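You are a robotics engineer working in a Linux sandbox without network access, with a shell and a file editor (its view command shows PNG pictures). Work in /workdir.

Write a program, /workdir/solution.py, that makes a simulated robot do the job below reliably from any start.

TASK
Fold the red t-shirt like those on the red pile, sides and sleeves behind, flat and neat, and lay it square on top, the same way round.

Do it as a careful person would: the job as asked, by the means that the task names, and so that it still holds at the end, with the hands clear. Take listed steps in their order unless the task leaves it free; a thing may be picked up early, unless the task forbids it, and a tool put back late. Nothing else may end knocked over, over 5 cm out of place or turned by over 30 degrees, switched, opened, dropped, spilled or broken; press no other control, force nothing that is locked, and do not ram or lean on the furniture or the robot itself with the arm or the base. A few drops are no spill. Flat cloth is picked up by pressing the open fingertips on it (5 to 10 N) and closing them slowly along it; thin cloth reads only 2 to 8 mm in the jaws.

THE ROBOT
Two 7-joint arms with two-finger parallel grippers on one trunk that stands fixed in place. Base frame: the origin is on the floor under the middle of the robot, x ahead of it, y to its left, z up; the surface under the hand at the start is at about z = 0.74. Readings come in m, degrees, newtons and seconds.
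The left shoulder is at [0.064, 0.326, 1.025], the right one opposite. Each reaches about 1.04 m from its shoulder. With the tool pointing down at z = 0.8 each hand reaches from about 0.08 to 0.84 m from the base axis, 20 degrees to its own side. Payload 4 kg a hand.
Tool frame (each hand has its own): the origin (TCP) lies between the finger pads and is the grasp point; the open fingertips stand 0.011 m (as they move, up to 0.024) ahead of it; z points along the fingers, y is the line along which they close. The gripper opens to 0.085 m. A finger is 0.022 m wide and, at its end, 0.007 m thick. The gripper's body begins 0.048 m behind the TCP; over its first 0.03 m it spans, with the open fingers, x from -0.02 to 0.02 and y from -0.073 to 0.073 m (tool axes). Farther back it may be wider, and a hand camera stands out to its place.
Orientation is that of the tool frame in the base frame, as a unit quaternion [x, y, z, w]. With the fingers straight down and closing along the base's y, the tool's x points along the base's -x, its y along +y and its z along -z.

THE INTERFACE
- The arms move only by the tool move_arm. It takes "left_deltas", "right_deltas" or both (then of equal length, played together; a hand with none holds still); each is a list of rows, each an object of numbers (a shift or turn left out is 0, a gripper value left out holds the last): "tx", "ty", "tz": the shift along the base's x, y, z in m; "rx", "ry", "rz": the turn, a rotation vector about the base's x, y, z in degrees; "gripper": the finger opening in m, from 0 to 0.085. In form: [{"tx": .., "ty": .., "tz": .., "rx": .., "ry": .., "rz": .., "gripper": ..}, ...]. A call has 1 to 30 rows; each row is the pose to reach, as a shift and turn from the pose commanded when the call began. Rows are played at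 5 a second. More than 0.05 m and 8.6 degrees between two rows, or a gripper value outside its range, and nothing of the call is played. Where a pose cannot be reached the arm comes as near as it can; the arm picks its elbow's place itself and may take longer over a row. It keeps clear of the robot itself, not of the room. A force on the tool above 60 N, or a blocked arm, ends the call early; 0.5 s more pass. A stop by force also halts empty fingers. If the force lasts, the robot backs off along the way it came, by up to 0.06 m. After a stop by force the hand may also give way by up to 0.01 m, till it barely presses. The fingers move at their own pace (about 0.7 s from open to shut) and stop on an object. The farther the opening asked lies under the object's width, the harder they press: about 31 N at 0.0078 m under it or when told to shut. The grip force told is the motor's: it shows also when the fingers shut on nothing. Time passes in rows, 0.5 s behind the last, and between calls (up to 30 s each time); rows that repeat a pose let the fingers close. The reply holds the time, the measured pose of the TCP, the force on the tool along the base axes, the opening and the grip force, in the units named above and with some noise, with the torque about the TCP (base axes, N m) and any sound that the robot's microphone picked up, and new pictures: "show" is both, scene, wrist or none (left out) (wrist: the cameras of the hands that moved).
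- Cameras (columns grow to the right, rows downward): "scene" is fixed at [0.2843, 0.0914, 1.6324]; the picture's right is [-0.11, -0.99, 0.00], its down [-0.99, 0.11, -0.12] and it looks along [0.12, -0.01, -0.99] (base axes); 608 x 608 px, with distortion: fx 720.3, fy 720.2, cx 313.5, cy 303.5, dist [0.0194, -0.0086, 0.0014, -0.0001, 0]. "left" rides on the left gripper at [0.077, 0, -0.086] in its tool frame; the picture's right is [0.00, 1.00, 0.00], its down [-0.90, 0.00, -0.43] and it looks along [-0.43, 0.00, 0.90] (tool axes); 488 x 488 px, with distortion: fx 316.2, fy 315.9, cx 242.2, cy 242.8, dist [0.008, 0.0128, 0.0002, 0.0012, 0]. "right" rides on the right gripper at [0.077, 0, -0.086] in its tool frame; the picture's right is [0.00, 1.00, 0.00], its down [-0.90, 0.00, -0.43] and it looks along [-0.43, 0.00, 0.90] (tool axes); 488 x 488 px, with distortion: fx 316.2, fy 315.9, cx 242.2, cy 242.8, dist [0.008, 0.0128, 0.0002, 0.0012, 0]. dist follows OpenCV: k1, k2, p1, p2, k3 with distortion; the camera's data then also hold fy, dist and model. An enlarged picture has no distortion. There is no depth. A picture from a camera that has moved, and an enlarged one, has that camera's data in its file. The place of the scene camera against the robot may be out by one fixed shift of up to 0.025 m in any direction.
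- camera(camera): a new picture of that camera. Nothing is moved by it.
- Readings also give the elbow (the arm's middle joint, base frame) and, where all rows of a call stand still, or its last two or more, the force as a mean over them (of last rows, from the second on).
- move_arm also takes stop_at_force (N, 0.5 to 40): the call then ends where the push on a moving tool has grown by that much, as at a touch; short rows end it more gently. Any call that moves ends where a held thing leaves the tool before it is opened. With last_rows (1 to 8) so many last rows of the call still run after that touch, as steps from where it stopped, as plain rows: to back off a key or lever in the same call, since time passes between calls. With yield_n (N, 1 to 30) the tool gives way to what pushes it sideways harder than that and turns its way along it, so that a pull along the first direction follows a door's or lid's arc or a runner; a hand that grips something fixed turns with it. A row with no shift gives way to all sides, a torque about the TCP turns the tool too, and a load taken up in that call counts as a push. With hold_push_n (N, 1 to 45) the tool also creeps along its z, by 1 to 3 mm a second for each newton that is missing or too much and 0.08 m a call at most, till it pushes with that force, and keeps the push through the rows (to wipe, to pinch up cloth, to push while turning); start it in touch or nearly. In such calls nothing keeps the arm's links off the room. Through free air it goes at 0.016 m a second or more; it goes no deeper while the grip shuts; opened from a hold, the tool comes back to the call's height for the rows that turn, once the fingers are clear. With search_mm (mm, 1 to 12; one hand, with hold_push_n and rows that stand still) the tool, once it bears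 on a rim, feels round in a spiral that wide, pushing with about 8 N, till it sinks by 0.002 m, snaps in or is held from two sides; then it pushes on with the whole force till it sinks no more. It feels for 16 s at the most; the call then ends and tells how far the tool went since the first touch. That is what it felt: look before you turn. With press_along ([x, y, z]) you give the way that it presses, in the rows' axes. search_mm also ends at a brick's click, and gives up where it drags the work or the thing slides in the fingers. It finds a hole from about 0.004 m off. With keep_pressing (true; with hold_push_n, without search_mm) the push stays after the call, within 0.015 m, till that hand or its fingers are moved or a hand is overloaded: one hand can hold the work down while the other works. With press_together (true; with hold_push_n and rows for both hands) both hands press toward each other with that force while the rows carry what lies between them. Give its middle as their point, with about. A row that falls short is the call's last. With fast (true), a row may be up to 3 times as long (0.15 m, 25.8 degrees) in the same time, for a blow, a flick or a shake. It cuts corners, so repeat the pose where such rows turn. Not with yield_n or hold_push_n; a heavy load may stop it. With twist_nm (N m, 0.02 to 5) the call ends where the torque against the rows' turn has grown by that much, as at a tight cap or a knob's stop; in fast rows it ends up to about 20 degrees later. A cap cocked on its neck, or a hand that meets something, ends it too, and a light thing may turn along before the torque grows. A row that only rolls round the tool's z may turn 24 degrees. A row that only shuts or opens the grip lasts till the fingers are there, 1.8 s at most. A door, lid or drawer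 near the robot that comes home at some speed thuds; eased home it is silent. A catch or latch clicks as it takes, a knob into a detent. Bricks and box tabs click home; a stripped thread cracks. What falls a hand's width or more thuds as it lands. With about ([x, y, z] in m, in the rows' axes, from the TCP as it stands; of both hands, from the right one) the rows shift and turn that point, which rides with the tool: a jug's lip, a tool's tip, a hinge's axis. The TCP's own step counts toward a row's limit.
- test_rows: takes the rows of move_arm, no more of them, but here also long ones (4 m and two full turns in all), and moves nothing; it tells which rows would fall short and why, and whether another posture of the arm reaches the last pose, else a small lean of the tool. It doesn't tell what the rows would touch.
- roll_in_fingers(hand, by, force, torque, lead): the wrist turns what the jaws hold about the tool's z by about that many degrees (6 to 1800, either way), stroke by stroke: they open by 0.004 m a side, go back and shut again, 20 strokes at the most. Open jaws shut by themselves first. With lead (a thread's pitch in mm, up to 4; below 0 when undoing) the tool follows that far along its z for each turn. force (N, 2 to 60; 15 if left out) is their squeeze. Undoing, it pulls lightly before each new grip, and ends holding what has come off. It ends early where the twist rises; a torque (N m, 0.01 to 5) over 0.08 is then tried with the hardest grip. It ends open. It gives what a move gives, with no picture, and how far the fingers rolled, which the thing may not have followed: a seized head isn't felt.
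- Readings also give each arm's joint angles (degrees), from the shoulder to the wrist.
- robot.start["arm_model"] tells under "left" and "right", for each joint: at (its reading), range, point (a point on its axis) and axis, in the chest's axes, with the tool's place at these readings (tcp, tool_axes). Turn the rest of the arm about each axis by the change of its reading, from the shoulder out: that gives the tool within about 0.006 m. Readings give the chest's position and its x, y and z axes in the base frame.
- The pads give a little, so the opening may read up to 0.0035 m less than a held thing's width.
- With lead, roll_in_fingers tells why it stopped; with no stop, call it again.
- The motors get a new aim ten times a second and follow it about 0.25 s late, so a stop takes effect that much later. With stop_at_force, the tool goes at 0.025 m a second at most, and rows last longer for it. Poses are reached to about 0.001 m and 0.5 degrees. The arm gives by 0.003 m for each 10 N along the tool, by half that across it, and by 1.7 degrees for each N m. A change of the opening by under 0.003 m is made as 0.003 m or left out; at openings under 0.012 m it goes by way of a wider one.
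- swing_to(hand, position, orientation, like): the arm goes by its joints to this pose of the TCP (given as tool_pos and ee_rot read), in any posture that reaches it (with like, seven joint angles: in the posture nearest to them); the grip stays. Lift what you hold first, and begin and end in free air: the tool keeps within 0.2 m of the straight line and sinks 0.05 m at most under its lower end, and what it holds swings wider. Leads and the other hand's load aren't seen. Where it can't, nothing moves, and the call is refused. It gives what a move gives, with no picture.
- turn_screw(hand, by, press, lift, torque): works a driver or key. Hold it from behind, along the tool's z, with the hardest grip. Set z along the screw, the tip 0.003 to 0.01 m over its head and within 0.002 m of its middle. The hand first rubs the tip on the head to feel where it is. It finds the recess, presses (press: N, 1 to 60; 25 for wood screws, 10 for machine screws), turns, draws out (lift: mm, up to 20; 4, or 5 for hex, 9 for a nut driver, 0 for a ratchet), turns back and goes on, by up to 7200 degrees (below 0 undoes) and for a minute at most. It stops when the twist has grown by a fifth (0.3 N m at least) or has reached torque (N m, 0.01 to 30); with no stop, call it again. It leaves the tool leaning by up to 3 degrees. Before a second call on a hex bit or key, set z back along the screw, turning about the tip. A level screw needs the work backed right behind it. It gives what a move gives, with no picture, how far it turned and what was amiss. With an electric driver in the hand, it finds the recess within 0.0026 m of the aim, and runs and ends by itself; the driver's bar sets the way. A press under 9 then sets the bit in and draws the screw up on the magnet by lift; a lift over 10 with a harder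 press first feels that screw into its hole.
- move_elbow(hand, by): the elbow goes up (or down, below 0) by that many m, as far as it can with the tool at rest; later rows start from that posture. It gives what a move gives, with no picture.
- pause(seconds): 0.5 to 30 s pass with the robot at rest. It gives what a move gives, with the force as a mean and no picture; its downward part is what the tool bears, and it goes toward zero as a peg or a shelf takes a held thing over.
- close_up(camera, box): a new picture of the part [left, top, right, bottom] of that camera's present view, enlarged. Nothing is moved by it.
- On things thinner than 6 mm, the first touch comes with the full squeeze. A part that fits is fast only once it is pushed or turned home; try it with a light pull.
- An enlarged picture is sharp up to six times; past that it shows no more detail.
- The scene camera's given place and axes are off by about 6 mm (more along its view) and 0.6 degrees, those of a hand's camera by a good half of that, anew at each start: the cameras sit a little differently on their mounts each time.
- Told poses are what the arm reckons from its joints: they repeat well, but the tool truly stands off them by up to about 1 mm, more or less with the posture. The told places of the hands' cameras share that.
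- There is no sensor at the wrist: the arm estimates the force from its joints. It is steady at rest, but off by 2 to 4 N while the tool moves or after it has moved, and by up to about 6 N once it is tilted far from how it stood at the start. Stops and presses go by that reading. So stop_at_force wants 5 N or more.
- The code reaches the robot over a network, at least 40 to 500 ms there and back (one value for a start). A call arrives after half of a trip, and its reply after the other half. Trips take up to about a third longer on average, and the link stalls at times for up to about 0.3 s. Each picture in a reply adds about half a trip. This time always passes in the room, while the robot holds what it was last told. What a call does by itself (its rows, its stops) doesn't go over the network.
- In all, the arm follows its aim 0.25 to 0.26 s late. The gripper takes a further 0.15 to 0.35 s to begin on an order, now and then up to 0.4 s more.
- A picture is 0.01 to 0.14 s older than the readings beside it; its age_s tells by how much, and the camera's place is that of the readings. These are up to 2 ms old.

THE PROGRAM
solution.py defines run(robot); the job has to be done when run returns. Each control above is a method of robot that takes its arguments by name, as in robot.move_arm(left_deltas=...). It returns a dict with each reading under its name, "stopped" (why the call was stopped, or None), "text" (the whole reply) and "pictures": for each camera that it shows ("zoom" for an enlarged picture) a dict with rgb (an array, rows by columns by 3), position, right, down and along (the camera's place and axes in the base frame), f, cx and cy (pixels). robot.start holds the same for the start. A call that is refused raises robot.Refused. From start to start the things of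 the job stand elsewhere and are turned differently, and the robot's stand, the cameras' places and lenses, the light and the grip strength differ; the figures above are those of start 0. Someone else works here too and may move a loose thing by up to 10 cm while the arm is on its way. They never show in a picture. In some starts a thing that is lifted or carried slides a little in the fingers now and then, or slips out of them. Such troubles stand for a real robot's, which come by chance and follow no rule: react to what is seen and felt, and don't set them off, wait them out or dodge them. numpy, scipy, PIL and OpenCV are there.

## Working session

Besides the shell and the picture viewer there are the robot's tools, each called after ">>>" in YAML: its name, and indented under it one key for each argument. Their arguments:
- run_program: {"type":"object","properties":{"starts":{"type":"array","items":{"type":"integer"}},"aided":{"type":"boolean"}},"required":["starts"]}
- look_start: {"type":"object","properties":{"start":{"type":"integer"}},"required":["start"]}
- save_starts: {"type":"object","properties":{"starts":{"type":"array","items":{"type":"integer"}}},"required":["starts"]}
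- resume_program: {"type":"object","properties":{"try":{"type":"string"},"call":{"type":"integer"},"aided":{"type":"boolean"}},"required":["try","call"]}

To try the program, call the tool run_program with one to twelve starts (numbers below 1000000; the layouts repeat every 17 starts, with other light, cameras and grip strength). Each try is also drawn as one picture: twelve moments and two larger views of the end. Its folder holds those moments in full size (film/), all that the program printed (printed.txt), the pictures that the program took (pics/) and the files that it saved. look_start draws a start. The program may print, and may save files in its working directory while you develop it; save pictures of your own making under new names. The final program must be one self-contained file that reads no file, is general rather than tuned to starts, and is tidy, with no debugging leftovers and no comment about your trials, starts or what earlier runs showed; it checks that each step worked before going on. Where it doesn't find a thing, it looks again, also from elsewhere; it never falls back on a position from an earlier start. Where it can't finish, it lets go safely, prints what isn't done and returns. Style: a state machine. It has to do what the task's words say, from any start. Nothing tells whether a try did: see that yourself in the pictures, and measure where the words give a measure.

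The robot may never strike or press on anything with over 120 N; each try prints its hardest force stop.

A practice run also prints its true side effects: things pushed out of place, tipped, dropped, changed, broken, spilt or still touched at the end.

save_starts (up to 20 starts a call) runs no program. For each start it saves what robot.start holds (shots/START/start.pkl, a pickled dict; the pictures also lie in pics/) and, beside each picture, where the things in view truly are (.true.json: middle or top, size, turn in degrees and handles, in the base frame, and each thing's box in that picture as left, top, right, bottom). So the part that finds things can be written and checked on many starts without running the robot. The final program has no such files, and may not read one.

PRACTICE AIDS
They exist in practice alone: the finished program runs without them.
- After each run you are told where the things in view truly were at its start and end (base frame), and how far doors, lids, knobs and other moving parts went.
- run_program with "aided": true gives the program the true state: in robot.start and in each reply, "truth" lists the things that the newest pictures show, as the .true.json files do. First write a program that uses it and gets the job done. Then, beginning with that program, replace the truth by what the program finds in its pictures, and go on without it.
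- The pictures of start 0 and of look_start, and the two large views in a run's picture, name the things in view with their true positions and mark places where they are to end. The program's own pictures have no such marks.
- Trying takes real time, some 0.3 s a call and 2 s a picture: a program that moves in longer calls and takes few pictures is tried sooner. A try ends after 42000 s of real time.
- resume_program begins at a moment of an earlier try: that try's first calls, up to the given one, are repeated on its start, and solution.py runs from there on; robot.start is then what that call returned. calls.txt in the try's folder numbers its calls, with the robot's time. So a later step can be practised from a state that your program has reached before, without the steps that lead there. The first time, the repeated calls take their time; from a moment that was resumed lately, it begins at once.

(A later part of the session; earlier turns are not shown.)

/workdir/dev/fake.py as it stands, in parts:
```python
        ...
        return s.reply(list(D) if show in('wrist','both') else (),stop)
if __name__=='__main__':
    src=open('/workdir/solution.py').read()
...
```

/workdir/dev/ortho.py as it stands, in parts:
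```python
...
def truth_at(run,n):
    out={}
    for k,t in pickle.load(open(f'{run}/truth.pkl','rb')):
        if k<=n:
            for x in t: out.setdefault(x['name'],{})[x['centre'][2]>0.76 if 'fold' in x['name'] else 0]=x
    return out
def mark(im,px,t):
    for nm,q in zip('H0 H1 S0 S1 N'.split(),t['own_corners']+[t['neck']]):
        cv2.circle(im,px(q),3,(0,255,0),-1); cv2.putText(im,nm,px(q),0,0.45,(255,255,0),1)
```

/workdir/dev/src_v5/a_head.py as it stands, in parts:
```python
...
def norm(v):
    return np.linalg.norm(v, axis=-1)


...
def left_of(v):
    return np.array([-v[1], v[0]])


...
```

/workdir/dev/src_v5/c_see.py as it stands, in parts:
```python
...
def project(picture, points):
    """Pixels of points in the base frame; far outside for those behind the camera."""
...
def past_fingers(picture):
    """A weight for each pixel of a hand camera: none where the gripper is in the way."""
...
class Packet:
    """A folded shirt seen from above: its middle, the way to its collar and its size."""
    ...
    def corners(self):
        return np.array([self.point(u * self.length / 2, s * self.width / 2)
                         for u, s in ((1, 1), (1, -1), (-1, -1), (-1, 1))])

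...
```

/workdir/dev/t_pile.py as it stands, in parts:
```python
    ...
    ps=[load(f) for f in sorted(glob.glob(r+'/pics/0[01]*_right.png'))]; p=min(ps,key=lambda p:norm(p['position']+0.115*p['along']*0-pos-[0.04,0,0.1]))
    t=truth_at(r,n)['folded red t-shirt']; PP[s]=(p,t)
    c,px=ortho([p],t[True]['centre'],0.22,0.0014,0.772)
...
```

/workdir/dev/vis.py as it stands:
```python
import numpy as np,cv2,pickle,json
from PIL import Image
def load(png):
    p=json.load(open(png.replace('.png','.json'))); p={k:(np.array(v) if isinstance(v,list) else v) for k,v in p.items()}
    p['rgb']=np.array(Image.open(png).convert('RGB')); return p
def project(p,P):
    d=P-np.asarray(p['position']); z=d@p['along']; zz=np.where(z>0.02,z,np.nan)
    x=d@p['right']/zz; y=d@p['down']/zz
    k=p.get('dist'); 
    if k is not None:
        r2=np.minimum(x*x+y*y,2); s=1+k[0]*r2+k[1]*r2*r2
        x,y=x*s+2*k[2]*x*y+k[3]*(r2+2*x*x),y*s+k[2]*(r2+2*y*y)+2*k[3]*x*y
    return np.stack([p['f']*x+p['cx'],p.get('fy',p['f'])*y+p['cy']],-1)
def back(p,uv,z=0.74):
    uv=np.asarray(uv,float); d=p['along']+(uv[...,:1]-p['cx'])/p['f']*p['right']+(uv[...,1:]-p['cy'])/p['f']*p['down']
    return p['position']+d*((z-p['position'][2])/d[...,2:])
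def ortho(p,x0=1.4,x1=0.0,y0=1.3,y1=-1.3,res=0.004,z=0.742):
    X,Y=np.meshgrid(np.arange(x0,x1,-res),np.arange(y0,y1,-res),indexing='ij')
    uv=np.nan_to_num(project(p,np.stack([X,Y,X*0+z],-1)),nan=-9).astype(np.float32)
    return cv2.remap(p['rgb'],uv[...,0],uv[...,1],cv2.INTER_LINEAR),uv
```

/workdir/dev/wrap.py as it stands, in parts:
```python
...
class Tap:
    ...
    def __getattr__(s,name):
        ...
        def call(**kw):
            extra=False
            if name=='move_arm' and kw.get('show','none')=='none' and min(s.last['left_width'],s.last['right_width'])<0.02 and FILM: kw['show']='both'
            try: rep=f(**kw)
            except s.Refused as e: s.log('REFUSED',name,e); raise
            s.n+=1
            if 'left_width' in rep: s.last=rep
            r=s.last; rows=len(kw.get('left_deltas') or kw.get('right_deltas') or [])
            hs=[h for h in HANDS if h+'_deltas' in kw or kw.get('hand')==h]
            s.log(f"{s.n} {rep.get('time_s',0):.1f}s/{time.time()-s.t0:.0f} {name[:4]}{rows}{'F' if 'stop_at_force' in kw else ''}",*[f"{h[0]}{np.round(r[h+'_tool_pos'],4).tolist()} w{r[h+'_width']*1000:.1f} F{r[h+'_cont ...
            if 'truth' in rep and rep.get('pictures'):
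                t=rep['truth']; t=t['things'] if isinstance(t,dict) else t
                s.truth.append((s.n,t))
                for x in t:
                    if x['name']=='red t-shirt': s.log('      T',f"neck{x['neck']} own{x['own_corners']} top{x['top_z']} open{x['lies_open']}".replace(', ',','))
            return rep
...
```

View /workdir/runs/014_start11/film.png

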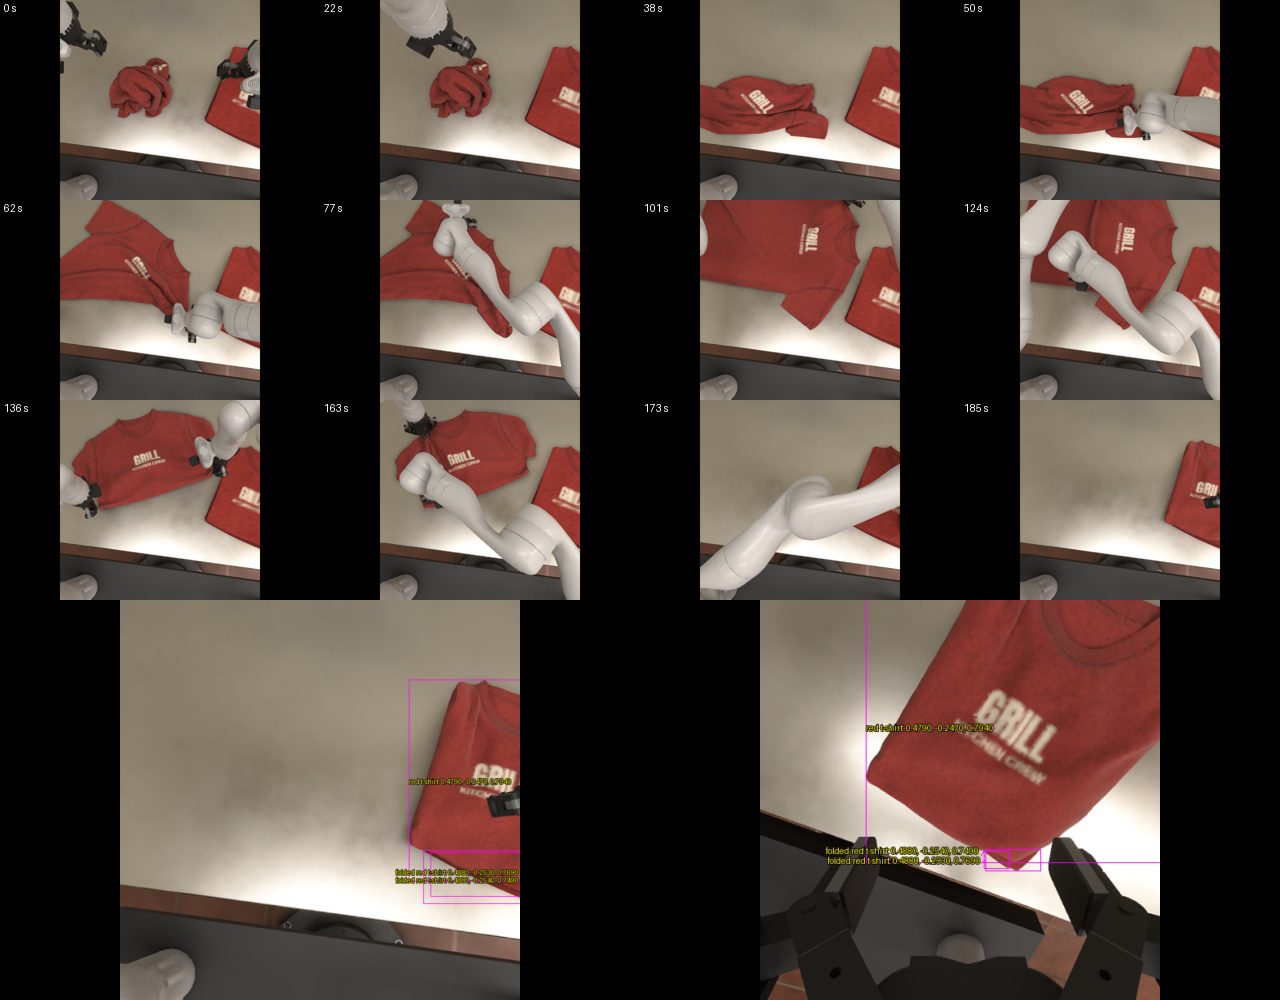

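```bash
cd /workdir; cat dev/ortho.py; for k in 5 9 11 8 0 14 2; do echo "--- $k $(ls runs/014_start$k | grep look | tr '\n' ' ')"; sed -n '/== take_side_line/,/== check/p' runs/014_start$k/log.txt | cut -c1-260; done
```

```text
import sys,pickle,glob,numpy as np,cv2
exec(open('/workdir/src/a_head.py').read()+open('/workdir/src/c_see.py').read())
sys.path.insert(0,'/workdir/dev')
from vis import load
def ortho(pics,c,half,cell,z,gain=1.6):
    hx,hy=(half,half) if np.isscalar(half) else half
    X,Y=np.meshgrid(np.arange(c[0]+hx,c[0]-hx,-cell),np.arange(c[1]+hy,c[1]-hy,-cell),indexing='ij'); P=np.dstack([X,Y,X*0+z]); acc=0; ws=0
    for p in pics:
        uv=project(p,P).astype(np.float32); w=cv2.remap(past_fingers(p).astype(np.float32),uv,None,cv2.INTER_LINEAR); ray=P-p['position']; w=(w*(ray[...,2]**2/norm(ray)**3)**2)**3
        acc=acc+cv2.remap(p['rgb'],uv,None,cv2.INTER_CUBIC)*w[...,None]; ws=ws+w
    im=np.ascontiguousarray(np.clip(acc/(ws[...,None]+1e-20)*gain,0,255).astype(np.uint8)[...,::-1])
    px=lambda q:(int(round((c[1]+hy-q[1])/cell)),int(round((c[0]+hx-q[0])/cell)))
    return im,px
def truth_at(run,n):
    out={}
    for k,t in pickle.load(open(f'{run}/truth.pkl','rb')):
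        if k<=n:
            for x in t: out.setdefault(x['name'],{})[x['centre'][2]>0.76 if 'fold' in x['name'] else 0]=x
    return out
def mark(im,px,t):
    for nm,q in zip('H0 H1 S0 S1 N'.split(),t['own_corners']+[t['neck']]):
        cv2.circle(im,px(q),3,(0,255,0),-1); cv2.putText(im,nm,px(q),0,0.45,(255,255,0),1)
--- 5 look_006.pkl look_013.pkl look_014.pkl look_023.pkl look_033.pkl look_042.pkl look_045.pkl look_054.pkl 
== take_side_line
44 155.4s/5033 move3 l[0.6297,0.3585,1.2199] w85.3 F[0.2,0.4,-1.5] g0 J[-11,34,-28,30,18,106,-6] r[0.5947,-0.0669,1.2196] w84.8 F[0.1,-0.4,0.2] g0 J[26,33,0,30,0,101,0] 
      T neck[0.743,0.247,0.742] own[[0.549,0.447,0.742],[0.807,0.059,0.749],[0.727,-0.043,0.741],[0.542,0.388,0.746]] top0.772 open0.51
45 157.6s/5040 move2 l[0.4893,0.3603,1.2205] w85.3 F[0.8,1.9,-0.5] g0 J[-29,12,-34,63,9,96,-7] r[0.4891,-0.0422,1.2206] w84.8 F[0.0,2.1,-0.5] g0 J[32,24,-2,44,1,101,0] 
      T neck[0.743,0.247,0.742] own[[0.549,0.447,0.742],[0.807,0.059,0.749],[0.727,-0.043,0.741],[0.542,0.388,0.746]] top0.772 open0.51
   half 31 0.004 0.0007 [ 0.369 -0.019] [0.324 0.342 0.371 0.36  0.329 0.302] [0.23  0.235]
   pinch {'left': ([0.654, 0.354], -152), 'right': ([0.378, 0.207], 28)} {'thick': 0.006, 'sweeps': ('left', 'right'), 'yaws': {'left': np.float64(118.08728473052452), 'right': np.float64(298.0872847305245)}}
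46 160.9s/5062 move8 l[0.6541,0.3546,0.7782] w55.1 F[-0.1,3.0,-2.4] g0 J[-19,62,-37,65,33,67,45] r[0.3772,0.2069,0.7794] w50.0 F[0.2,-0.9,-0.1] g0 J[53,56,-16,70,20,53,45] 
47 162.8s/5092 move7F l[0.6544,0.3546,0.7625] w55.1 F[0.3,1.2,1.1] g1 J[-19,63,-36,66,34,64,45] stopped in row 6 (left hand): the force on the tool changed by as much
48 164.6s/5143 move7F r[0.3782,0.2082,0.7633] w50.0 F[0.1,-0.7,2.5] g0 J[53,58,-16,69,20,52,45] stopped in row 6 (right hand): the force on the tool changed by as muc
49 167.1s/5239 move9 l[0.631,0.3415,0.7678] w3.5 F[1.0,1.9,4.9] g29 J[-20,64,-38,65,30,70,46] r[0.3992,0.2193,0.7684] w4.1 F[-1.0,-1.6,4.1] g17 J[54,57,-13,71,23,46,43] 
== lay_on_pile
50 171.7s/5387 move19 l[0.6212,-0.0976,1.2879] w3.5 F[-4.3,2.2,-1.0] g29 J[28,38,-44,24,37,84,52] r[0.3582,-0.0627,1.2864] w3.5 F[3.1,0.4,-1.1] g29 J[39,8,-4,54,1,105,40] 
      T neck[0.665,-0.131,1.178] own[[0.398,0.012,0.961],[0.431,-0.056,0.806],[0.562,-0.157,0.814],[0.556,-0.026,1.082]] top1.288 open0.16
51 175.1s/5486 move12 l[0.5769,-0.4392,1.0862] w3.5 F[-5.4,3.6,-0.6] g29 J[49,62,-38,26,44,43,29] r[0.3149,-0.4043,1.0881] w3.5 F[4.5,0.0,0.2] g29 J[17,-8,29,106,4,82,94] 
      T neck[0.624,-0.474,0.995] own[[0.337,-0.296,0.796],[0.408,-0.2,0.782],[0.548,-0.293,0.781],[0.499,-0.418,0.875]] top1.097 open0.2
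52 179.5s/5656 move13 l[0.6121,-0.1606,0.8269] w3.2 F[-0.5,1.4,0.0] g28 J[35,73,-39,26,39,80,46] r[0.3513,-0.1277,0.8253] w3.5 F[0.0,-1.8,0.8] g29 J[39,27,7,121,-6,33,54] 
      T neck[0.647,-0.286,0.781] own[[0.329,-0.29,0.782],[0.414,-0.201,0.781],[0.549,-0.294,0.78],[0.524,-0.289,0.792]] top0.84 open0.33
53 181.7s/5737 move6 l[0.6071,-0.1567,0.9265] w45.6 F[0.0,0.0,-2.8] g0 J[35,66,-40,24,37,87,47] r[0.3535,-0.1282,0.9273] w45.6 F[0.6,0.1,-0.9] g0 J[43,15,10,114,-3,51,52] 
      T neck[0.649,-0.287,0.781] own[[0.329,-0.29,0.782],[0.414,-0.201,0.781],[0.549,-0.294,0.78],[0.525,-0.289,0.791]] top0.84 open0.33
== check_packet
--- 9 look_006.pkl look_012.pkl look_013.pkl look_022.pkl look_032.pkl look_041.pkl look_046.pkl look_055.pkl 
== take_side_line
45 168.1s/4855 move3 l[0.6442,0.2944,1.2201] w85.1 F[-1.4,0.6,-0.4] g0 J[-5,36,-29,28,21,105,-6] r[0.6268,-0.1268,1.2207] w85.1 F[1.3,-0.7,-0.7] g0 J[16,35,-12,27,9,102,-3] 
      T neck[0.784,0.169,0.742] own[[0.609,0.325,0.744],[0.788,-0.029,0.742],[0.741,-0.137,0.741],[0.578,0.342,0.741]] top0.769 open0.48
46 170.7s/4863 move1 l[0.5264,0.2935,1.2196] w85.1 F[-0.5,-0.7,0.0] g0 J[-16,18,-33,56,12,98,-8] r[0.5238,-0.1061,1.2193] w85.1 F[0.0,0.3,-0.8] g0 J[17,25,-18,44,8,102,-4] 
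      T neck[0.784,0.169,0.742] own[[0.609,0.325,0.744],[0.788,-0.029,0.742],[0.741,-0.137,0.741],[0.578,0.342,0.741]] top0.769 open0.48
   half 25 0.003 0.001 [ 0.362 -0.005] [0.301 0.324 0.354 0.366 0.331 0.301] [0.217 0.24 ]
   pinch {'left': ([0.689, 0.283], -156), 'right': ([0.423, 0.166], 24)} {'thick': 0.006, 'sweeps': ('left', 'right'), 'yaws': {'left': np.float64(113.76425780201807), 'right': np.float64(293.76425780201805)}}
47 174.5s/4906 move8 l[0.6879,0.2831,0.7783] w55.2 F[0.8,0.1,0.0] g0 J[-10,66,-36,54,32,71,46] r[0.4226,0.1661,0.7799] w49.9 F[-0.4,0.0,-0.6] g0 J[41,57,-28,72,32,55,38] 
48 176.6s/4971 move7F l[0.69,0.2834,0.7627] w55.7 F[-1.1,-0.1,1.2] g0 J[-10,68,-35,54,32,70,47] stopped in row 6 (left hand): the force on the tool changed by as much
49 178.6s/5032 move7F r[0.4235,0.1668,0.7634] w50.4 F[-1.4,0.1,-0.1] g0 J[42,59,-27,72,33,53,38] stopped in row 6 (right hand): the force on the tool changed by as muc
50 181.9s/5152 move9 l[0.6651,0.2725,0.7676] w4.8 F[1.1,2.3,2.5] g28 J[-10,68,-36,53,29,76,48] r[0.4462,0.1782,0.768] w4.0 F[0.3,0.9,4.7] g29 J[43,58,-24,73,36,48,35] 
== lay_on_pile
51 186.8s/5325 move19 l[0.6159,-0.1582,1.2872] w4.5 F[-3.0,0.8,-1.9] g29 J[32,39,-39,27,33,75,46] r[0.3721,-0.1379,1.2863] w4.0 F[2.3,-0.3,-1.8] g28 J[17,4,-16,59,1,106,52] 
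      T neck[0.668,-0.207,1.185] own[[0.615,-0.128,1.182],[0.567,-0.104,0.934],[0.58,-0.229,0.814],[0.543,-0.124,1.099]] top1.294 open0.12
52 190.6s/5448 move12 l[0.5855,-0.5029,1.0815] w4.5 F[-4.6,0.5,-2.5] g29 J[52,67,-30,26,43,22,20] r[0.3427,-0.4795,1.0874] w4.0 F[4.2,-0.7,0.1] g29 J[-13,1,16,98,0,81,114] 
      T neck[0.638,-0.549,1.001] own[[0.587,-0.501,0.974],[0.561,-0.387,0.811],[0.569,-0.376,0.785],[0.503,-0.497,0.895]] top1.104 open0.16
53 195.4s/5635 move13 l[0.6111,-0.2197,0.8335] w4.5 F[-0.9,-0.6,0.5] g29 J[39,73,-35,25,36,74,41] r[0.369,-0.2012,0.8267] w4.0 F[1.4,0.2,0.7] g29 J[21,25,-2,124,2,31,61] 
      T neck[0.658,-0.345,0.784] own[[0.596,-0.271,0.786],[0.567,-0.386,0.787],[0.57,-0.374,0.78],[0.521,-0.328,0.789]] top0.833 open0.31
54 198.8s/5734 move6 l[0.5989,-0.2137,0.9245] w45.1 F[-0.1,1.6,-0.2] g0 J[39,65,-36,26,34,78,41] r[0.3706,-0.2014,0.9271] w45.1 F[0.4,0.1,-0.6] g0 J[20,13,-4,116,1,51,61] 
      T neck[0.661,-0.346,0.781] own[[0.596,-0.273,0.782],[0.567,-0.386,0.787],[0.57,-0.375,0.78],[0.522,-0.329,0.789]] top0.824 open0.32
== check_packet
--- 11 look_006.pkl look_012.pkl look_013.pkl look_022.pkl look_032.pkl look_041.pkl look_044.pkl look_054.pkl 
== take_side_line
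43 145.2s/4670 move2 l[0.6345,0.375,1.2194] w85.1 F[-0.3,1.7,-1.2] g0 J[-18,41,-66,26,50,112,-14] r[0.6,-0.0512,1.2212] w85.1 F[-2.9,0.1,-1.0] g0 J[26,36,-7,26,6,102,-2] 
      T neck[0.753,0.247,0.742] own[[0.56,0.435,0.742],[0.762,0.072,0.742],[0.722,-0.034,0.741],[0.506,0.44,0.741]] top0.773 open0.51
44 147.4s/4679 move2 l[0.4946,0.3765,1.2199] w85.1 F[0.3,2.0,-0.2] g0 J[-50,26,-82,62,33,103,-25] r[0.4954,-0.0233,1.2188] w85.1 F[-1.7,-0.6,1.0] g0 J[31,27,-10,40,5,103,-2] 
      T neck[0.753,0.247,0.742] own[[0.56,0.435,0.742],[0.762,0.072,0.742],[0.722,-0.034,0.741],[0.506,0.44,0.741]] top0.773 open0.51
   half 25 0.002 0.001 [ 0.362 -0.01 ] [0.308 0.33  0.36  0.36  0.327 0.298] [0.229 0.235]
   pinch {'left': ([0.659, 0.358], -156), 'right': ([0.401, 0.244], 24)} {'thick': 0.006, 'sweeps': (), 'yaws': {'left': np.float64(203.8538587637262), 'right': np.float64(203.8538587637262)}}
45 150.6s/4724 move7 l[0.6582,0.3578,0.7736] w75.3 F[1.2,2.2,-0.3] g0 J[-25,66,-53,70,52,68,-52] r[0.4,0.245,0.7791] w50.4 F[0.7,0.9,0.2] g0 J[57,64,-6,49,6,67,-38] 
46 152.3s/4782 move7F l[0.6596,0.3578,0.7588] w75.6 F[0.4,1.2,5.6] g0 J[-25,67,-51,70,52,66,-53] stopped in row 5 (left hand): the force on the tool changed by as much
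47 154.1s/4835 move7F r[0.4013,0.2446,0.7658] w50.4 F[-2.8,-0.4,0.6] g1 J[57,65,-6,49,6,66,-38] stopped in row 6 (right hand): the force on the tool changed by as muc
48 162.9s/5179 move11 l[0.659,0.3584,0.7681] w8.4 F[1.5,2.6,5.8] g3 J[-25,66,-52,70,51,67,-52] r[0.4015,0.2447,0.769] w7.3 F[-1.1,-1.4,2.1] g12 J[57,65,-6,49,6,66,-38] 
49 165.1s/5265 move4 l[0.6585,0.3583,0.7693] w8.1 F[0.7,2.6,1.0] g3 J[-25,66,-51,70,51,67,-52] 
      T neck[0.743,0.278,0.742] own[[0.584,0.421,0.742],[0.76,0.103,0.742],[0.727,-0.011,0.741],[0.512,0.436,0.741]] top0.777 open0.48
== lay_on_pile
50 169.8s/5414 move19 l[0.6593,-0.0981,1.2891] w5.6 F[-2.1,1.7,0.8] g28 J[24,42,-58,24,51,80,-31] r[0.3809,-0.0211,1.2873] w6.4 F[0.1,-1.7,-1.5] g10 J[44,13,0,47,0,105,-59] 
      T neck[0.711,-0.124,1.179] own[[0.651,-0.092,1.178],[0.652,-0.024,0.941],[0.602,-0.132,0.816],[0.595,-0.049,1.089]] top1.305 open0.11
51 173.4s/5522 move12 l[0.5686,-0.4305,1.0747] w5.6 F[-2.6,1.8,0.2] g29 J[48,64,-53,26,59,49,-56] r[0.2898,-0.3528,1.0757] w6.4 F[1.6,-1.3,-1.0] g10 J[20,-12,20,111,4,81,-16] 
      T neck[0.624,-0.453,0.967] own[[0.554,-0.437,0.966],[0.576,-0.304,0.788],[0.563,-0.244,0.78],[0.501,-0.389,0.876]] top1.088 open0.17
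52 176.9s/5663 move13 l[0.6409,-0.1585,0.8234] w5.6 F[0.8,1.9,0.2] g28 J[32,76,-52,24,52,80,-35] r[0.3672,-0.084,0.8217] w6.4 F[-0.8,-0.6,-0.1] g10 J[43,30,6,114,-5,36,-49] 
      T neck[0.667,-0.264,0.781] own[[0.6,-0.241,0.782],[0.577,-0.302,0.786],[0.562,-0.244,0.78],[0.521,-0.3,0.8]] top0.831 open0.28
53 179.0s/5745 move6 l[0.6347,-0.1531,0.92] w45.6 F[1.1,0.0,-1.9] g0 J[31,68,-56,27,53,84,-37] r[0.3678,-0.0844,0.9228] w45.6 F[-2.1,0.2,1.2] g0 J[44,20,7,108,-3,53,-51] 
      T neck[0.668,-0.266,0.781] own[[0.6,-0.242,0.781],[0.577,-0.302,0.786],[0.562,-0.244,0.78],[0.521,-0.301,0.8]] top0.831 open0.3
== check_packet
--- 8 look_006.pkl look_012.pkl look_013.pkl look_022.pkl look_032.pkl look_041.pkl look_046.pkl look_055.pkl 
== take_side_line
45 163.8s/4971 move2 l[0.6213,0.3541,1.2195] w85.3 F[-0.2,0.8,-1.3] g0 J[-16,35,-46,33,30,106,-11] r[0.5867,-0.0719,1.2212] w85.3 F[-0.5,-1.2,1.0] g0 J[26,31,-1,34,1,99,0] 
      T neck[0.734,0.247,0.742] own[[0.549,0.409,0.742],[0.77,0.052,0.742],[0.734,-0.033,0.741],[0.502,0.402,0.753]] top0.769 open0.5
46 166.2s/4978 move2 l[0.4814,0.3558,1.2198] w85.3 F[-0.3,-0.1,0.7] g0 J[-40,14,-53,64,14,97,-11] r[0.4815,-0.0436,1.2189] w85.3 F[-0.2,-2.4,0.6] g0 J[32,22,-4,47,2,100,-1] 
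      T neck[0.734,0.247,0.742] own[[0.549,0.409,0.742],[0.77,0.052,0.742],[0.734,-0.033,0.741],[0.502,0.402,0.753]] top0.769 open0.5
   half 30 0.002 0.0007 [ 0.362 -0.01 ] [0.301 0.326 0.358 0.362 0.329 0.301] [0.222 0.238]
   pinch {'left': ([0.621, 0.346], -151), 'right': ([0.379, 0.214], 29)} {'thick': 0.006, 'sweeps': (), 'yaws': {'left': np.float64(208.59934117701053), 'right': np.float64(208.59934117701056)}}
47 169.6s/5012 move7 l[0.6209,0.3457,0.7734] w75.2 F[1.0,-0.7,0.4] g0 J[-18,55,-31,80,32,53,-50] r[0.3782,0.2146,0.7805] w50.4 F[1.3,-0.4,-0.2] g0 J[58,58,-2,61,2,60,-32] 
48 171.5s/5058 move7F l[0.6208,0.3454,0.76] w75.6 F[0.1,0.2,1.2] g1 J[-18,56,-30,80,32,52,-50] stopped in row 5 (left hand): the force on the tool changed by as much
49 173.4s/5111 move7F r[0.379,0.215,0.7664] w50.4 F[-0.8,-2.0,2.0] g0 J[58,60,-2,62,2,59,-32] stopped in row 5 (right hand): the force on the tool changed by as muc
50 182.6s/5449 move11 l[0.6213,0.3463,0.7693] w8.3 F[0.0,-0.9,2.0] g6 J[-18,56,-30,80,32,53,-50] r[0.3793,0.2142,0.7695] w7.2 F[0.9,-0.5,2.7] g20 J[58,59,-2,62,2,59,-32] 
== lay_on_pile
51 187.3s/5615 move19 l[0.6778,-0.1059,1.2879] w5.8 F[-2.1,0.1,-1.8] g39 J[27,40,-37,25,32,73,-43] r[0.3961,-0.1063,1.2882] w6.8 F[1.7,-1.4,0.1] g19 J[37,8,4,54,-1,106,-32] 
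      T neck[0.744,-0.114,1.179] own[[0.686,-0.103,1.169],[0.711,-0.088,0.946],[0.643,-0.155,0.813],[0.598,-0.092,1.097]] top1.304 open0.09
52 191.0s/5747 move12 l[0.6792,-0.4516,1.0668] w5.8 F[-0.5,1.1,-3.1] g38 J[47,69,-24,25,42,16,-72] r[0.4001,-0.4512,1.0754] w6.8 F[5.4,-1.6,-0.8] g20 J[2,7,26,94,-3,80,24] 
      T neck[0.747,-0.462,0.971] own[[0.687,-0.463,0.96],[0.715,-0.386,0.796],[0.645,-0.279,0.781],[0.602,-0.444,0.884]] top1.082 open0.16
53 195.1s/5903 move13 l[0.6798,-0.1664,0.8307] w5.8 F[0.0,0.7,-0.1] g38 J[33,73,-33,26,34,69,-47] r[0.4003,-0.1725,0.822] w6.8 F[0.3,-1.7,0.1] g19 J[34,29,12,118,-10,35,-14] 
      T neck[0.743,-0.265,0.781] own[[0.678,-0.255,0.781],[0.716,-0.382,0.781],[0.645,-0.279,0.78],[0.599,-0.323,0.79]] top0.841 open0.28
54 198.3s/6015 move6 l[0.6652,-0.1608,0.9195] w45.7 F[1.7,0.7,-0.2] g0 J[33,66,-33,26,32,76,-47] r[0.4011,-0.1707,0.9204] w44.6 F[1.0,-1.6,0.5] g0 J[34,18,12,111,-4,52,-20] 
      T neck[0.743,-0.266,0.781] own[[0.678,-0.255,0.781],[0.716,-0.382,0.781],[0.645,-0.279,0.78],[0.6,-0.324,0.79]] top0.829 open0.3
== check_packet
--- 0 look_006.pkl look_012.pkl look_013.pkl look_022.pkl look_032.pkl look_041.pkl look_046.pkl look_055.pkl 
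== take_side_line
45 153.7s/4776 move3 l[0.6478,0.3205,1.2205] w85.2 F[1.7,2.2,0.1] g0 J[-5,36,-24,25,17,106,-5] r[0.6106,-0.1018,1.2195] w85.2 F[0.4,1.3,-0.8] g0 J[16,34,-21,30,14,101,-5] 
      T neck[0.759,0.194,0.742] own[[0.631,0.402,0.752],[0.775,0.017,0.741],[0.725,-0.079,0.741],[0.543,0.387,0.744]] top0.775 open0.48
46 155.9s/4783 move2 l[0.5094,0.3214,1.219] w85.2 F[2.0,1.3,-0.4] g0 J[-18,15,-29,60,9,97,-6] r[0.5074,-0.0776,1.2197] w85.2 F[0.7,1.0,0.5] g0 J[18,25,-23,45,11,101,-6] 
      T neck[0.759,0.194,0.742] own[[0.631,0.402,0.752],[0.775,0.017,0.741],[0.725,-0.079,0.741],[0.543,0.387,0.744]] top0.775 open0.48
   half 25 0.004 0.0009 [ 0.346 -0.004] [0.315 0.319 0.334 0.351 0.32  0.292] [0.216 0.237]
   pinch {'left': ([0.673, 0.308], -156), 'right': ([0.417, 0.193], 24)} {'thick': 0.006, 'sweeps': ('left',), 'yaws': {'left': np.float64(114.31270122017072), 'right': np.float64(204.31270122017074)}}
47 158.9s/4817 move7 l[0.6719,0.3088,0.7791] w55.2 F[2.1,1.2,-1.2] g0 J[-12,63,-33,60,29,68,48] r[0.4165,0.1925,0.7804] w50.4 F[0.4,0.3,-0.5] g0 J[48,60,-18,60,18,62,-41] 
48 160.7s/4879 move7F l[0.673,0.3084,0.7623] w55.6 F[1.7,1.2,0.9] g0 J[-12,64,-32,60,29,67,48] stopped in row 6 (left hand): the force on the tool changed by as much
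49 162.4s/4944 move7F r[0.4182,0.1936,0.7665] w50.4 F[1.1,-0.1,2.8] g1 J[48,62,-18,60,18,61,-41] stopped in row 5 (right hand): the force on the tool changed by as muc
50 164.9s/5035 move9 l[0.649,0.2973,0.7678] w3.6 F[2.1,2.7,3.2] g31 J[-12,65,-33,59,26,72,49] r[0.4176,0.1931,0.7693] w6.0 F[1.3,1.6,1.8] g9 J[48,61,-18,61,18,60,-42] 
== lay_on_pile
51 169.4s/5183 move19 l[0.6374,-0.1312,1.2867] w3.6 F[-0.5,3.1,-1.1] g31 J[29,39,-38,26,32,76,43] r[0.3786,-0.1348,1.2886] w4.8 F[1.8,0.2,-0.3] g31 J[21,4,-12,58,1,106,-32] 
      T neck[0.67,-0.147,1.193] own[[0.652,-0.135,1.202],[0.592,-0.079,0.945],[0.622,-0.164,0.814],[0.552,-0.098,1.087]] top1.299 open0.12
52 172.7s/5288 move12 l[0.6438,-0.477,1.0792] w3.6 F[-0.2,0.8,-2.4] g31 J[50,68,-23,26,40,16,15] r[0.3846,-0.4807,1.074] w4.8 F[2.7,0.1,-0.6] g31 J[-12,7,15,94,-2,79,28] 
      T neck[0.69,-0.514,1.011] own[[0.661,-0.498,0.998],[0.636,-0.376,0.799],[0.654,-0.336,0.786],[0.566,-0.461,0.875]] top1.103 open0.17
53 176.2s/5428 move13 l[0.6376,-0.1947,0.8356] w3.6 F[2.6,1.2,-1.1] g31 J[37,72,-32,26,32,72,38] r[0.3838,-0.1995,0.8231] w4.8 F[1.1,-0.1,-0.4] g31 J[23,26,1,122,0,32,-20] 
      T neck[0.694,-0.29,0.787] own[[0.644,-0.24,0.793],[0.636,-0.36,0.785],[0.655,-0.335,0.782],[0.567,-0.347,0.801]] top0.844 open0.29
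54 178.3s/5503 move6 l[0.6268,-0.1869,0.9242] w45.6 F[1.3,2.2,-1.9] g0 J[36,66,-36,26,34,78,39] r[0.3843,-0.2,0.9221] w44.9 F[0.6,0.9,-0.1] g0 J[23,14,1,115,0,50,-20] 
      T neck[0.695,-0.292,0.781] own[[0.643,-0.243,0.781],[0.636,-0.361,0.785],[0.655,-0.335,0.78],[0.568,-0.348,0.8]] top0.832 open0.3
== check_packet
--- 14 look_006.pkl look_012.pkl look_013.pkl look_021.pkl look_031.pkl look_040.pkl look_045.pkl look_054.pkl 
== take_side_line
44 170.8s/5181 move3 l[0.6163,0.3337,1.2203] w85.1 F[-0.5,-0.4,1.2] g0 J[-12,32,-32,35,20,104,-8] r[0.6004,-0.0828,1.2198] w84.7 F[-2.4,-0.1,-0.7] g0 J[23,35,-6,26,4,104,-1] 
      T neck[0.738,0.214,0.742] own[[0.57,0.38,0.743],[0.792,-0.001,0.742],[0.696,-0.077,0.741],[0.521,0.393,0.741]] top0.772 open0.5
45 172.8s/5187 move2 l[0.4764,0.3343,1.2193] w85.1 F[-0.1,0.0,1.2] g0 J[-28,11,-36,66,8,96,-6] r[0.4777,-0.0662,1.2193] w84.7 F[0.0,1.1,0.9] g0 J[27,20,-9,51,4,99,-2] 
      T neck[0.738,0.214,0.742] own[[0.57,0.38,0.743],[0.792,-0.001,0.742],[0.696,-0.077,0.741],[0.521,0.393,0.741]] top0.772 open0.5
   half 25 0.003 0.0016 [ 0.36  -0.008] [0.307 0.32  0.356 0.359 0.324 0.308] [0.227 0.237]
   pinch {'left': ([0.637, 0.326], -156), 'right': ([0.38, 0.211], 24)} {'thick': 0.006, 'sweeps': ('left',), 'yaws': {'left': np.float64(114.08128029113223), 'right': np.float64(204.08128029113223)}}
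46 176.1s/5225 move7 l[0.6367,0.3261,0.7789] w55.2 F[0.6,-1.9,1.7] g0 J[-18,61,-38,70,34,65,45] r[0.3799,0.2111,0.7788] w49.9 F[-0.6,0.3,0.8] g0 J[56,58,-7,62,7,60,-39] 
47 177.8s/5277 move7F l[0.6376,0.3253,0.7626] w55.2 F[-1.1,-2.0,3.0] g0 J[-18,62,-37,70,34,62,44] stopped in row 6 (left hand): the force on the tool changed by as much
48 179.6s/5337 move7F r[0.3805,0.2113,0.7659] w49.9 F[-1.3,3.2,2.0] g0 J[56,60,-7,62,7,58,-39] stopped in row 6 (right hand): the force on the tool changed by as muc
49 183.0s/5470 move9 l[0.6125,0.3131,0.7675] w6.4 F[0.1,-1.2,6.6] g8 J[-18,63,-38,69,31,68,46] r[0.3806,0.2113,0.7686] w6.8 F[-1.0,-0.4,3.6] g24 J[56,59,-7,62,7,59,-39] 
== lay_on_pile
50 187.3s/5601 move18 l[0.5586,-0.1018,1.2901] w5.9 F[-1.9,-2.3,0.5] g6 J[31,35,-41,25,32,91,19] r[0.3165,-0.1994,1.2879] w6.8 F[-0.9,0.9,-0.9] g23 J[29,-8,2,70,0,106,-5] 
      T neck[0.617,-0.13,1.193] own[[0.568,-0.098,1.174],[0.521,-0.033,0.95],[0.574,-0.176,0.816],[0.479,-0.09,1.093]] top1.299 open0.14
51 190.4s/5700 move12 l[0.6878,-0.4218,1.079] w5.9 F[-2.2,-5.1,-1.0] g8 J[44,67,-32,25,44,25,2] r[0.4448,-0.5198,1.0744] w6.8 F[1.0,-0.9,0.8] g23 J[-2,17,34,83,-10,82,58] 
      T neck[0.746,-0.414,1.005] own[[0.695,-0.416,0.957],[0.63,-0.31,0.814],[0.65,-0.3,0.785],[0.616,-0.432,0.871]] top1.106 open0.17
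52 194.0s/5843 move13 l[0.5809,-0.1609,0.8346] w5.5 F[-0.3,-0.8,1.4] g4 J[37,72,-36,25,34,86,16] r[0.3448,-0.2567,0.8232] w6.8 F[-1.4,-1.4,0.1] g23 J[29,22,18,133,-14,27,22] 
      T neck[0.679,-0.231,0.782] own[[0.613,-0.222,0.784],[0.631,-0.3,0.79],[0.651,-0.299,0.78],[0.577,-0.294,0.79]] top0.84 open0.3
53 196.2s/5917 move6 l[0.5788,-0.1613,0.927] w44.9 F[0.1,-0.3,1.0] g0 J[36,64,-36,26,33,88,16] r[0.3449,-0.2579,0.9218] w44.9 F[-1.7,0.0,-0.4] g0 J[36,8,25,125,-5,48,14] 
      T neck[0.681,-0.232,0.781] own[[0.614,-0.223,0.783],[0.631,-0.3,0.79],[0.651,-0.299,0.78],[0.577,-0.294,0.789]] top0.831 open0.32
== check_packet
--- 2 look_007.pkl look_013.pkl look_014.pkl look_023.pkl look_033.pkl look_042.pkl look_048.pkl look_057.pkl 
== take_side_line
47 176.1s/5157 move3 l[0.6114,0.1871,1.2204] w85.1 F[-0.7,0.8,0.0] g0 J[7,35,-28,28,20,107,-6] r[0.6143,-0.213,1.2195] w85.1 F[-0.3,-1.1,-0.9] g0 J[21,34,29,30,-19,108,7] 
      T neck[0.532,0.15,0.743] own[[0.344,0.087,0.742],[0.747,0.13,0.75],[0.795,0.015,0.741],[0.306,0.05,0.756]] top0.783 open0.46
48 178.9s/5163 move2 l[0.4524,0.1858,1.2192] w85.1 F[-2.0,-0.2,-1.3] g0 J[-8,11,-37,66,8,95,-6] r[0.4541,-0.2135,1.2199] w85.1 F[-1.3,-1.8,1.1] g0 J[38,7,27,68,-4,95,4] 
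      T neck[0.532,0.15,0.743] own[[0.344,0.087,0.742],[0.747,0.13,0.75],[0.795,0.015,0.741],[0.306,0.05,0.756]] top0.783 open0.46
   half 97 0.031 0.001 [ 0.324 -0.027] [0.302 0.303 0.324 0.32  0.287 0.273] [0.215 0.286]
   pinch {'left': ([0.39, 0.111], -88), 'right': ([0.401, -0.156], 92)} {'thick': 0.006, 'sweeps': ('left',), 'yaws': {'left': np.float64(182.19542188687888), 'right': np.float64(272.1954218868789)}}
49 181.9s/5183 move7 l[0.39,0.1108,0.779] w55.2 F[-2.4,0.9,0.0] g0 J[16,38,-21,117,21,26,-54] r[0.4003,-0.1556,0.7792] w50.4 F[-0.3,0.1,0.7] g0 J[33,35,9,119,-11,27,76] 
50 183.9s/5242 move7F l[0.3908,0.1102,0.7636] w55.2 F[-1.5,1.7,2.1] g1 J[17,39,-19,118,22,24,-54] stopped in row 5 (left hand): the force on the tool changed by as much
51 185.9s/5309 move7F r[0.401,-0.1555,0.7659] w50.4 F[-0.7,-1.4,3.1] g1 J[33,37,8,119,-11,25,76] stopped in row 5 (right hand): the force on the tool changed by as muc
52 189.2s/5440 move9 l[0.3921,0.0817,0.7695] w6.0 F[-0.1,0.7,8.0] g24 J[13,40,-24,118,20,19,-52] r[0.4017,-0.1553,0.7687] w5.3 F[0.5,-1.7,3.7] g22 J[33,36,8,119,-11,25,76] 
== lay_on_pile
53 194.6s/5613 move18 l[0.5539,-0.115,1.29] w4.4 F[-3.3,-1.3,-1.8] g36 J[36,33,-21,25,16,88,26] r[0.3187,-0.1913,1.2881] w4.8 F[0.9,-0.8,-1.2] g36 J[39,-7,9,69,1,105,-12] 
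      T neck[0.597,-0.156,1.192] own[[0.348,-0.103,0.986],[0.301,-0.165,0.797],[0.543,-0.158,0.814],[0.498,-0.091,1.113]] top1.293 open0.12
54 198.6s/5730 move12 l[0.6596,-0.4442,1.0924] w4.4 F[-5.0,0.0,-0.6] g36 J[49,65,-14,26,21,22,11] r[0.4253,-0.5209,1.0751] w4.8 F[0.6,-0.7,1.3] g36 J[2,16,40,86,-10,82,56] 
      T neck[0.707,-0.463,1.024] own[[0.416,-0.397,0.804],[0.354,-0.298,0.781],[0.622,-0.309,0.781],[0.628,-0.446,0.911]] top1.12 open0.23
55 202.6s/5881 move13 l[0.5718,-0.1784,0.8223] w4.4 F[-1.0,-0.8,-0.4] g36 J[42,72,-16,25,16,82,24] r[0.3428,-0.2505,0.8223] w4.8 F[-0.1,-2.4,-0.3] g36 J[36,23,26,133,-20,28,24] 
      T neck[0.659,-0.278,0.797] own[[0.395,-0.376,0.797],[0.352,-0.297,0.781],[0.623,-0.31,0.78],[0.57,-0.285,0.794]] top0.852 open0.32
56 205.5s/5998 move6 l[0.5689,-0.1787,0.9264] w45.3 F[-0.8,0.0,-1.1] g0 J[41,63,-19,25,18,87,23] r[0.3451,-0.2521,0.9225] w44.9 F[-2.2,-0.6,-0.2] g0 J[44,8,33,125,-6,48,11] 
      T neck[0.666,-0.273,0.781] own[[0.395,-0.377,0.798],[0.352,-0.297,0.781],[0.623,-0.31,0.78],[0.57,-0.286,0.794]] top0.852 open0.34
== check_packet
```

```bash
cd /workdir; cat > dev/pk.py <<'EOF'
"""usage: pk.py out.png cols run_k ...  : final packets in the pile's frame"""
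import sys,os,re
sys.path.insert(0,'/workdir/dev')
from ortho import *
def state(run,name):
    f=sorted(glob.glob(f'{run}/state_*_{name}.pkl'))[-1]; d,a,s,n=pickle.load(open(f,'rb')); return d,n
def rortho(pics,c,up,hx,hy,cell,z,gain=1.45):
    U,S=np.meshgrid(np.arange(hx,-hx,-cell),np.arange(hy,-hy,-cell),indexing='ij'); XY=c+U[...,None]*up+S[...,None]*left_of(up); P=np.dstack([XY,U*0+z]); acc=0; ws=0
    for p in pics:
        uv=project(p,P).astype(np.float32); w=cv2.remap(past_fingers(p).astype(np.float32),uv,None,cv2.INTER_LINEAR); ray=P-p['position']; w=(w*(ray[...,2]**2/norm(ray)**3)**2)**3
        acc=acc+cv2.remap(p['rgb'],uv,None,cv2.INTER_CUBIC)*w[...,None]; ws=ws+w
    im=np.ascontiguousarray(np.clip(acc/(ws[...,None]+1e-20)*gain,0,255).astype(np.uint8)[...,::-1])
    px=lambda q:(int(round((hy-(np.array(q[:2])-c)@left_of(up))/cell)),int(round((hx-(np.array(q[:2])-c)@up)/cell)))
    return im,px
def tile(ims,cols,out):
    h=min(i.shape[0] for i in ims); w=min(i.shape[1] for i in ims); ims=[i[:h,:w] for i in ims]
    while len(ims)%cols: ims.append(ims[0]*0)
    cv2.imwrite(out,np.vstack([np.hstack(ims[i:i+cols]) for i in range(0,len(ims),cols)]))
if __name__=='__main__':
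    ims=[]
    for a in sys.argv[3:]:
        run='/workdir/runs/'+a.replace('_','_start'); d,n=state(run,'check_packet'); p=d['pile'][2]; pile=Packet(p['centre'],p['up'],p['width'],p['length'])
        pics=pickle.load(open(f'{run}/look_{n+1:03d}.pkl','rb'))[0]
        im,px=rortho(pics,pile.centre,pile.up,0.24,0.2,0.001,0.787)
        T=truth_at(run,n+3); mark(im,px,T['red t-shirt'][0])
        cv2.polylines(im,[np.array([px(q) for q in pile.corners()])],True,(255,255,0),1)
        cv2.putText(im,a,(4,14),0,.5,(0,0,0),2); ims.append(im)
        print(a,{k:v for k,v in T['red t-shirt'][0].items() if k not in('name','box','own_corners')},'\n   ',T['folded red t-shirt'].get(True))
    tile(ims,int(sys.argv[2]),sys.argv[1])
EOF
python3 dev/pk.py pics/p14.png 4 014_5 014_9 014_11 014_8 014_0 014_14 014_2
```

```text
014_5 {'centre': [0.432, -0.284, 0.794], 'corners': [[0.622, -0.127, 0.791], [0.337, -0.102, 0.8], [0.272, -0.38, 0.791], [0.616, -0.463, 0.775]], 'top_z': 0.84, 'lies_open': 0.33, 'neck': [0.649, -0.287, 0.781]} 
    {'name': 'folded red t-shirt', 'centre': [0.488, -0.279, 0.769], 'size': [0.286, 0.372, 0.02], 'yaw': -97.0, 'tilt': 0, 'foot_top_z': [0.76, 0.779]}
014_9 {'centre': [0.484, -0.356, 0.792], 'corners': [[0.625, -0.192, 0.798], [0.351, -0.167, 0.801], [0.353, -0.517, 0.778], [0.644, -0.535, 0.766]], 'top_z': 0.824, 'lies_open': 0.32, 'neck': [0.661, -0.346, 0.781]} 
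    {'name': 'folded red t-shirt', 'centre': [0.503, -0.35, 0.769], 'size': [0.286, 0.372, 0.02], 'yaw': -95.0, 'tilt': 0, 'foot_top_z': [0.76, 0.779]}
014_11 {'centre': [0.479, -0.247, 0.794], 'corners': [[0.672, -0.135, 0.797], [0.346, -0.074, 0.809], [0.316, -0.308, 0.811], [0.618, -0.424, 0.783]], 'top_z': 0.831, 'lies_open': 0.3, 'neck': [0.668, -0.266, 0.781]} 
    {'name': 'folded red t-shirt', 'centre': [0.488, -0.253, 0.769], 'size': [0.286, 0.372, 0.02], 'yaw': -106.0, 'tilt': 0, 'foot_top_z': [0.76, 0.779]}
014_8 {'centre': [0.562, -0.291, 0.792], 'corners': [[0.732, -0.432, 0.789], [0.709, -0.138, 0.79], [0.378, -0.167, 0.798], [0.411, -0.393, 0.815]], 'top_z': 0.829, 'lies_open': 0.3, 'neck': [0.743, -0.266, 0.781]} 
    {'name': 'folded red t-shirt', 'centre': [0.563, -0.303, 0.769], 'size': [0.286, 0.372, 0.02], 'yaw': -89.0, 'tilt': 0, 'foot_top_z': [0.76, 0.779]}
014_0 {'centre': [0.531, -0.333, 0.794], 'corners': [[0.7, -0.485, 0.781], [0.656, -0.17, 0.796], [0.362, -0.192, 0.788], [0.409, -0.467, 0.799]], 'top_z': 0.832, 'lies_open': 0.3, 'neck': [0.695, -0.292, 0.781]} 
    {'name': 'folded red t-shirt', 'centre': [0.54, -0.325, 0.769], 'size': [0.286, 0.372, 0.02], 'yaw': -88.0, 'tilt': 0, 'foot_top_z': [0.76, 0.779]}
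014_14 {'centre': [0.536, -0.329, 0.793], 'corners': [[0.755, -0.409, 0.788], [0.584, -0.124, 0.796], [0.324, -0.254, 0.795], [0.486, -0.515, 0.793]], 'top_z': 0.831, 'lies_open': 0.32, 'neck': [0.681, -0.232, 0.781]} 
    {'name': 'folded red t-shirt', 'centre': [0.548, -0.324, 0.769], 'size': [0.286, 0.372, 0.02], 'yaw': -67.0, 'tilt': 0, 'foot_top_z': [0.76, 0.779]}
014_2 {'centre': [0.467, -0.356, 0.792], 'corners': [[0.713, -0.447, 0.804], [0.572, -0.133, 0.743], [0.255, -0.394, 0.746], [0.31, -0.487, 0.76]], 'top_z': 0.852, 'lies_open': 0.34, 'neck': [0.666, -0.273, 0.781]} 
    {'name': 'folded red t-shirt', 'centre': [0.53, -0.334, 0.769], 'size': [0.286, 0.372, 0.02], 'yaw': -71.0, 'tilt': 0, 'foot_top_z': [0.76, 0.779]}
```

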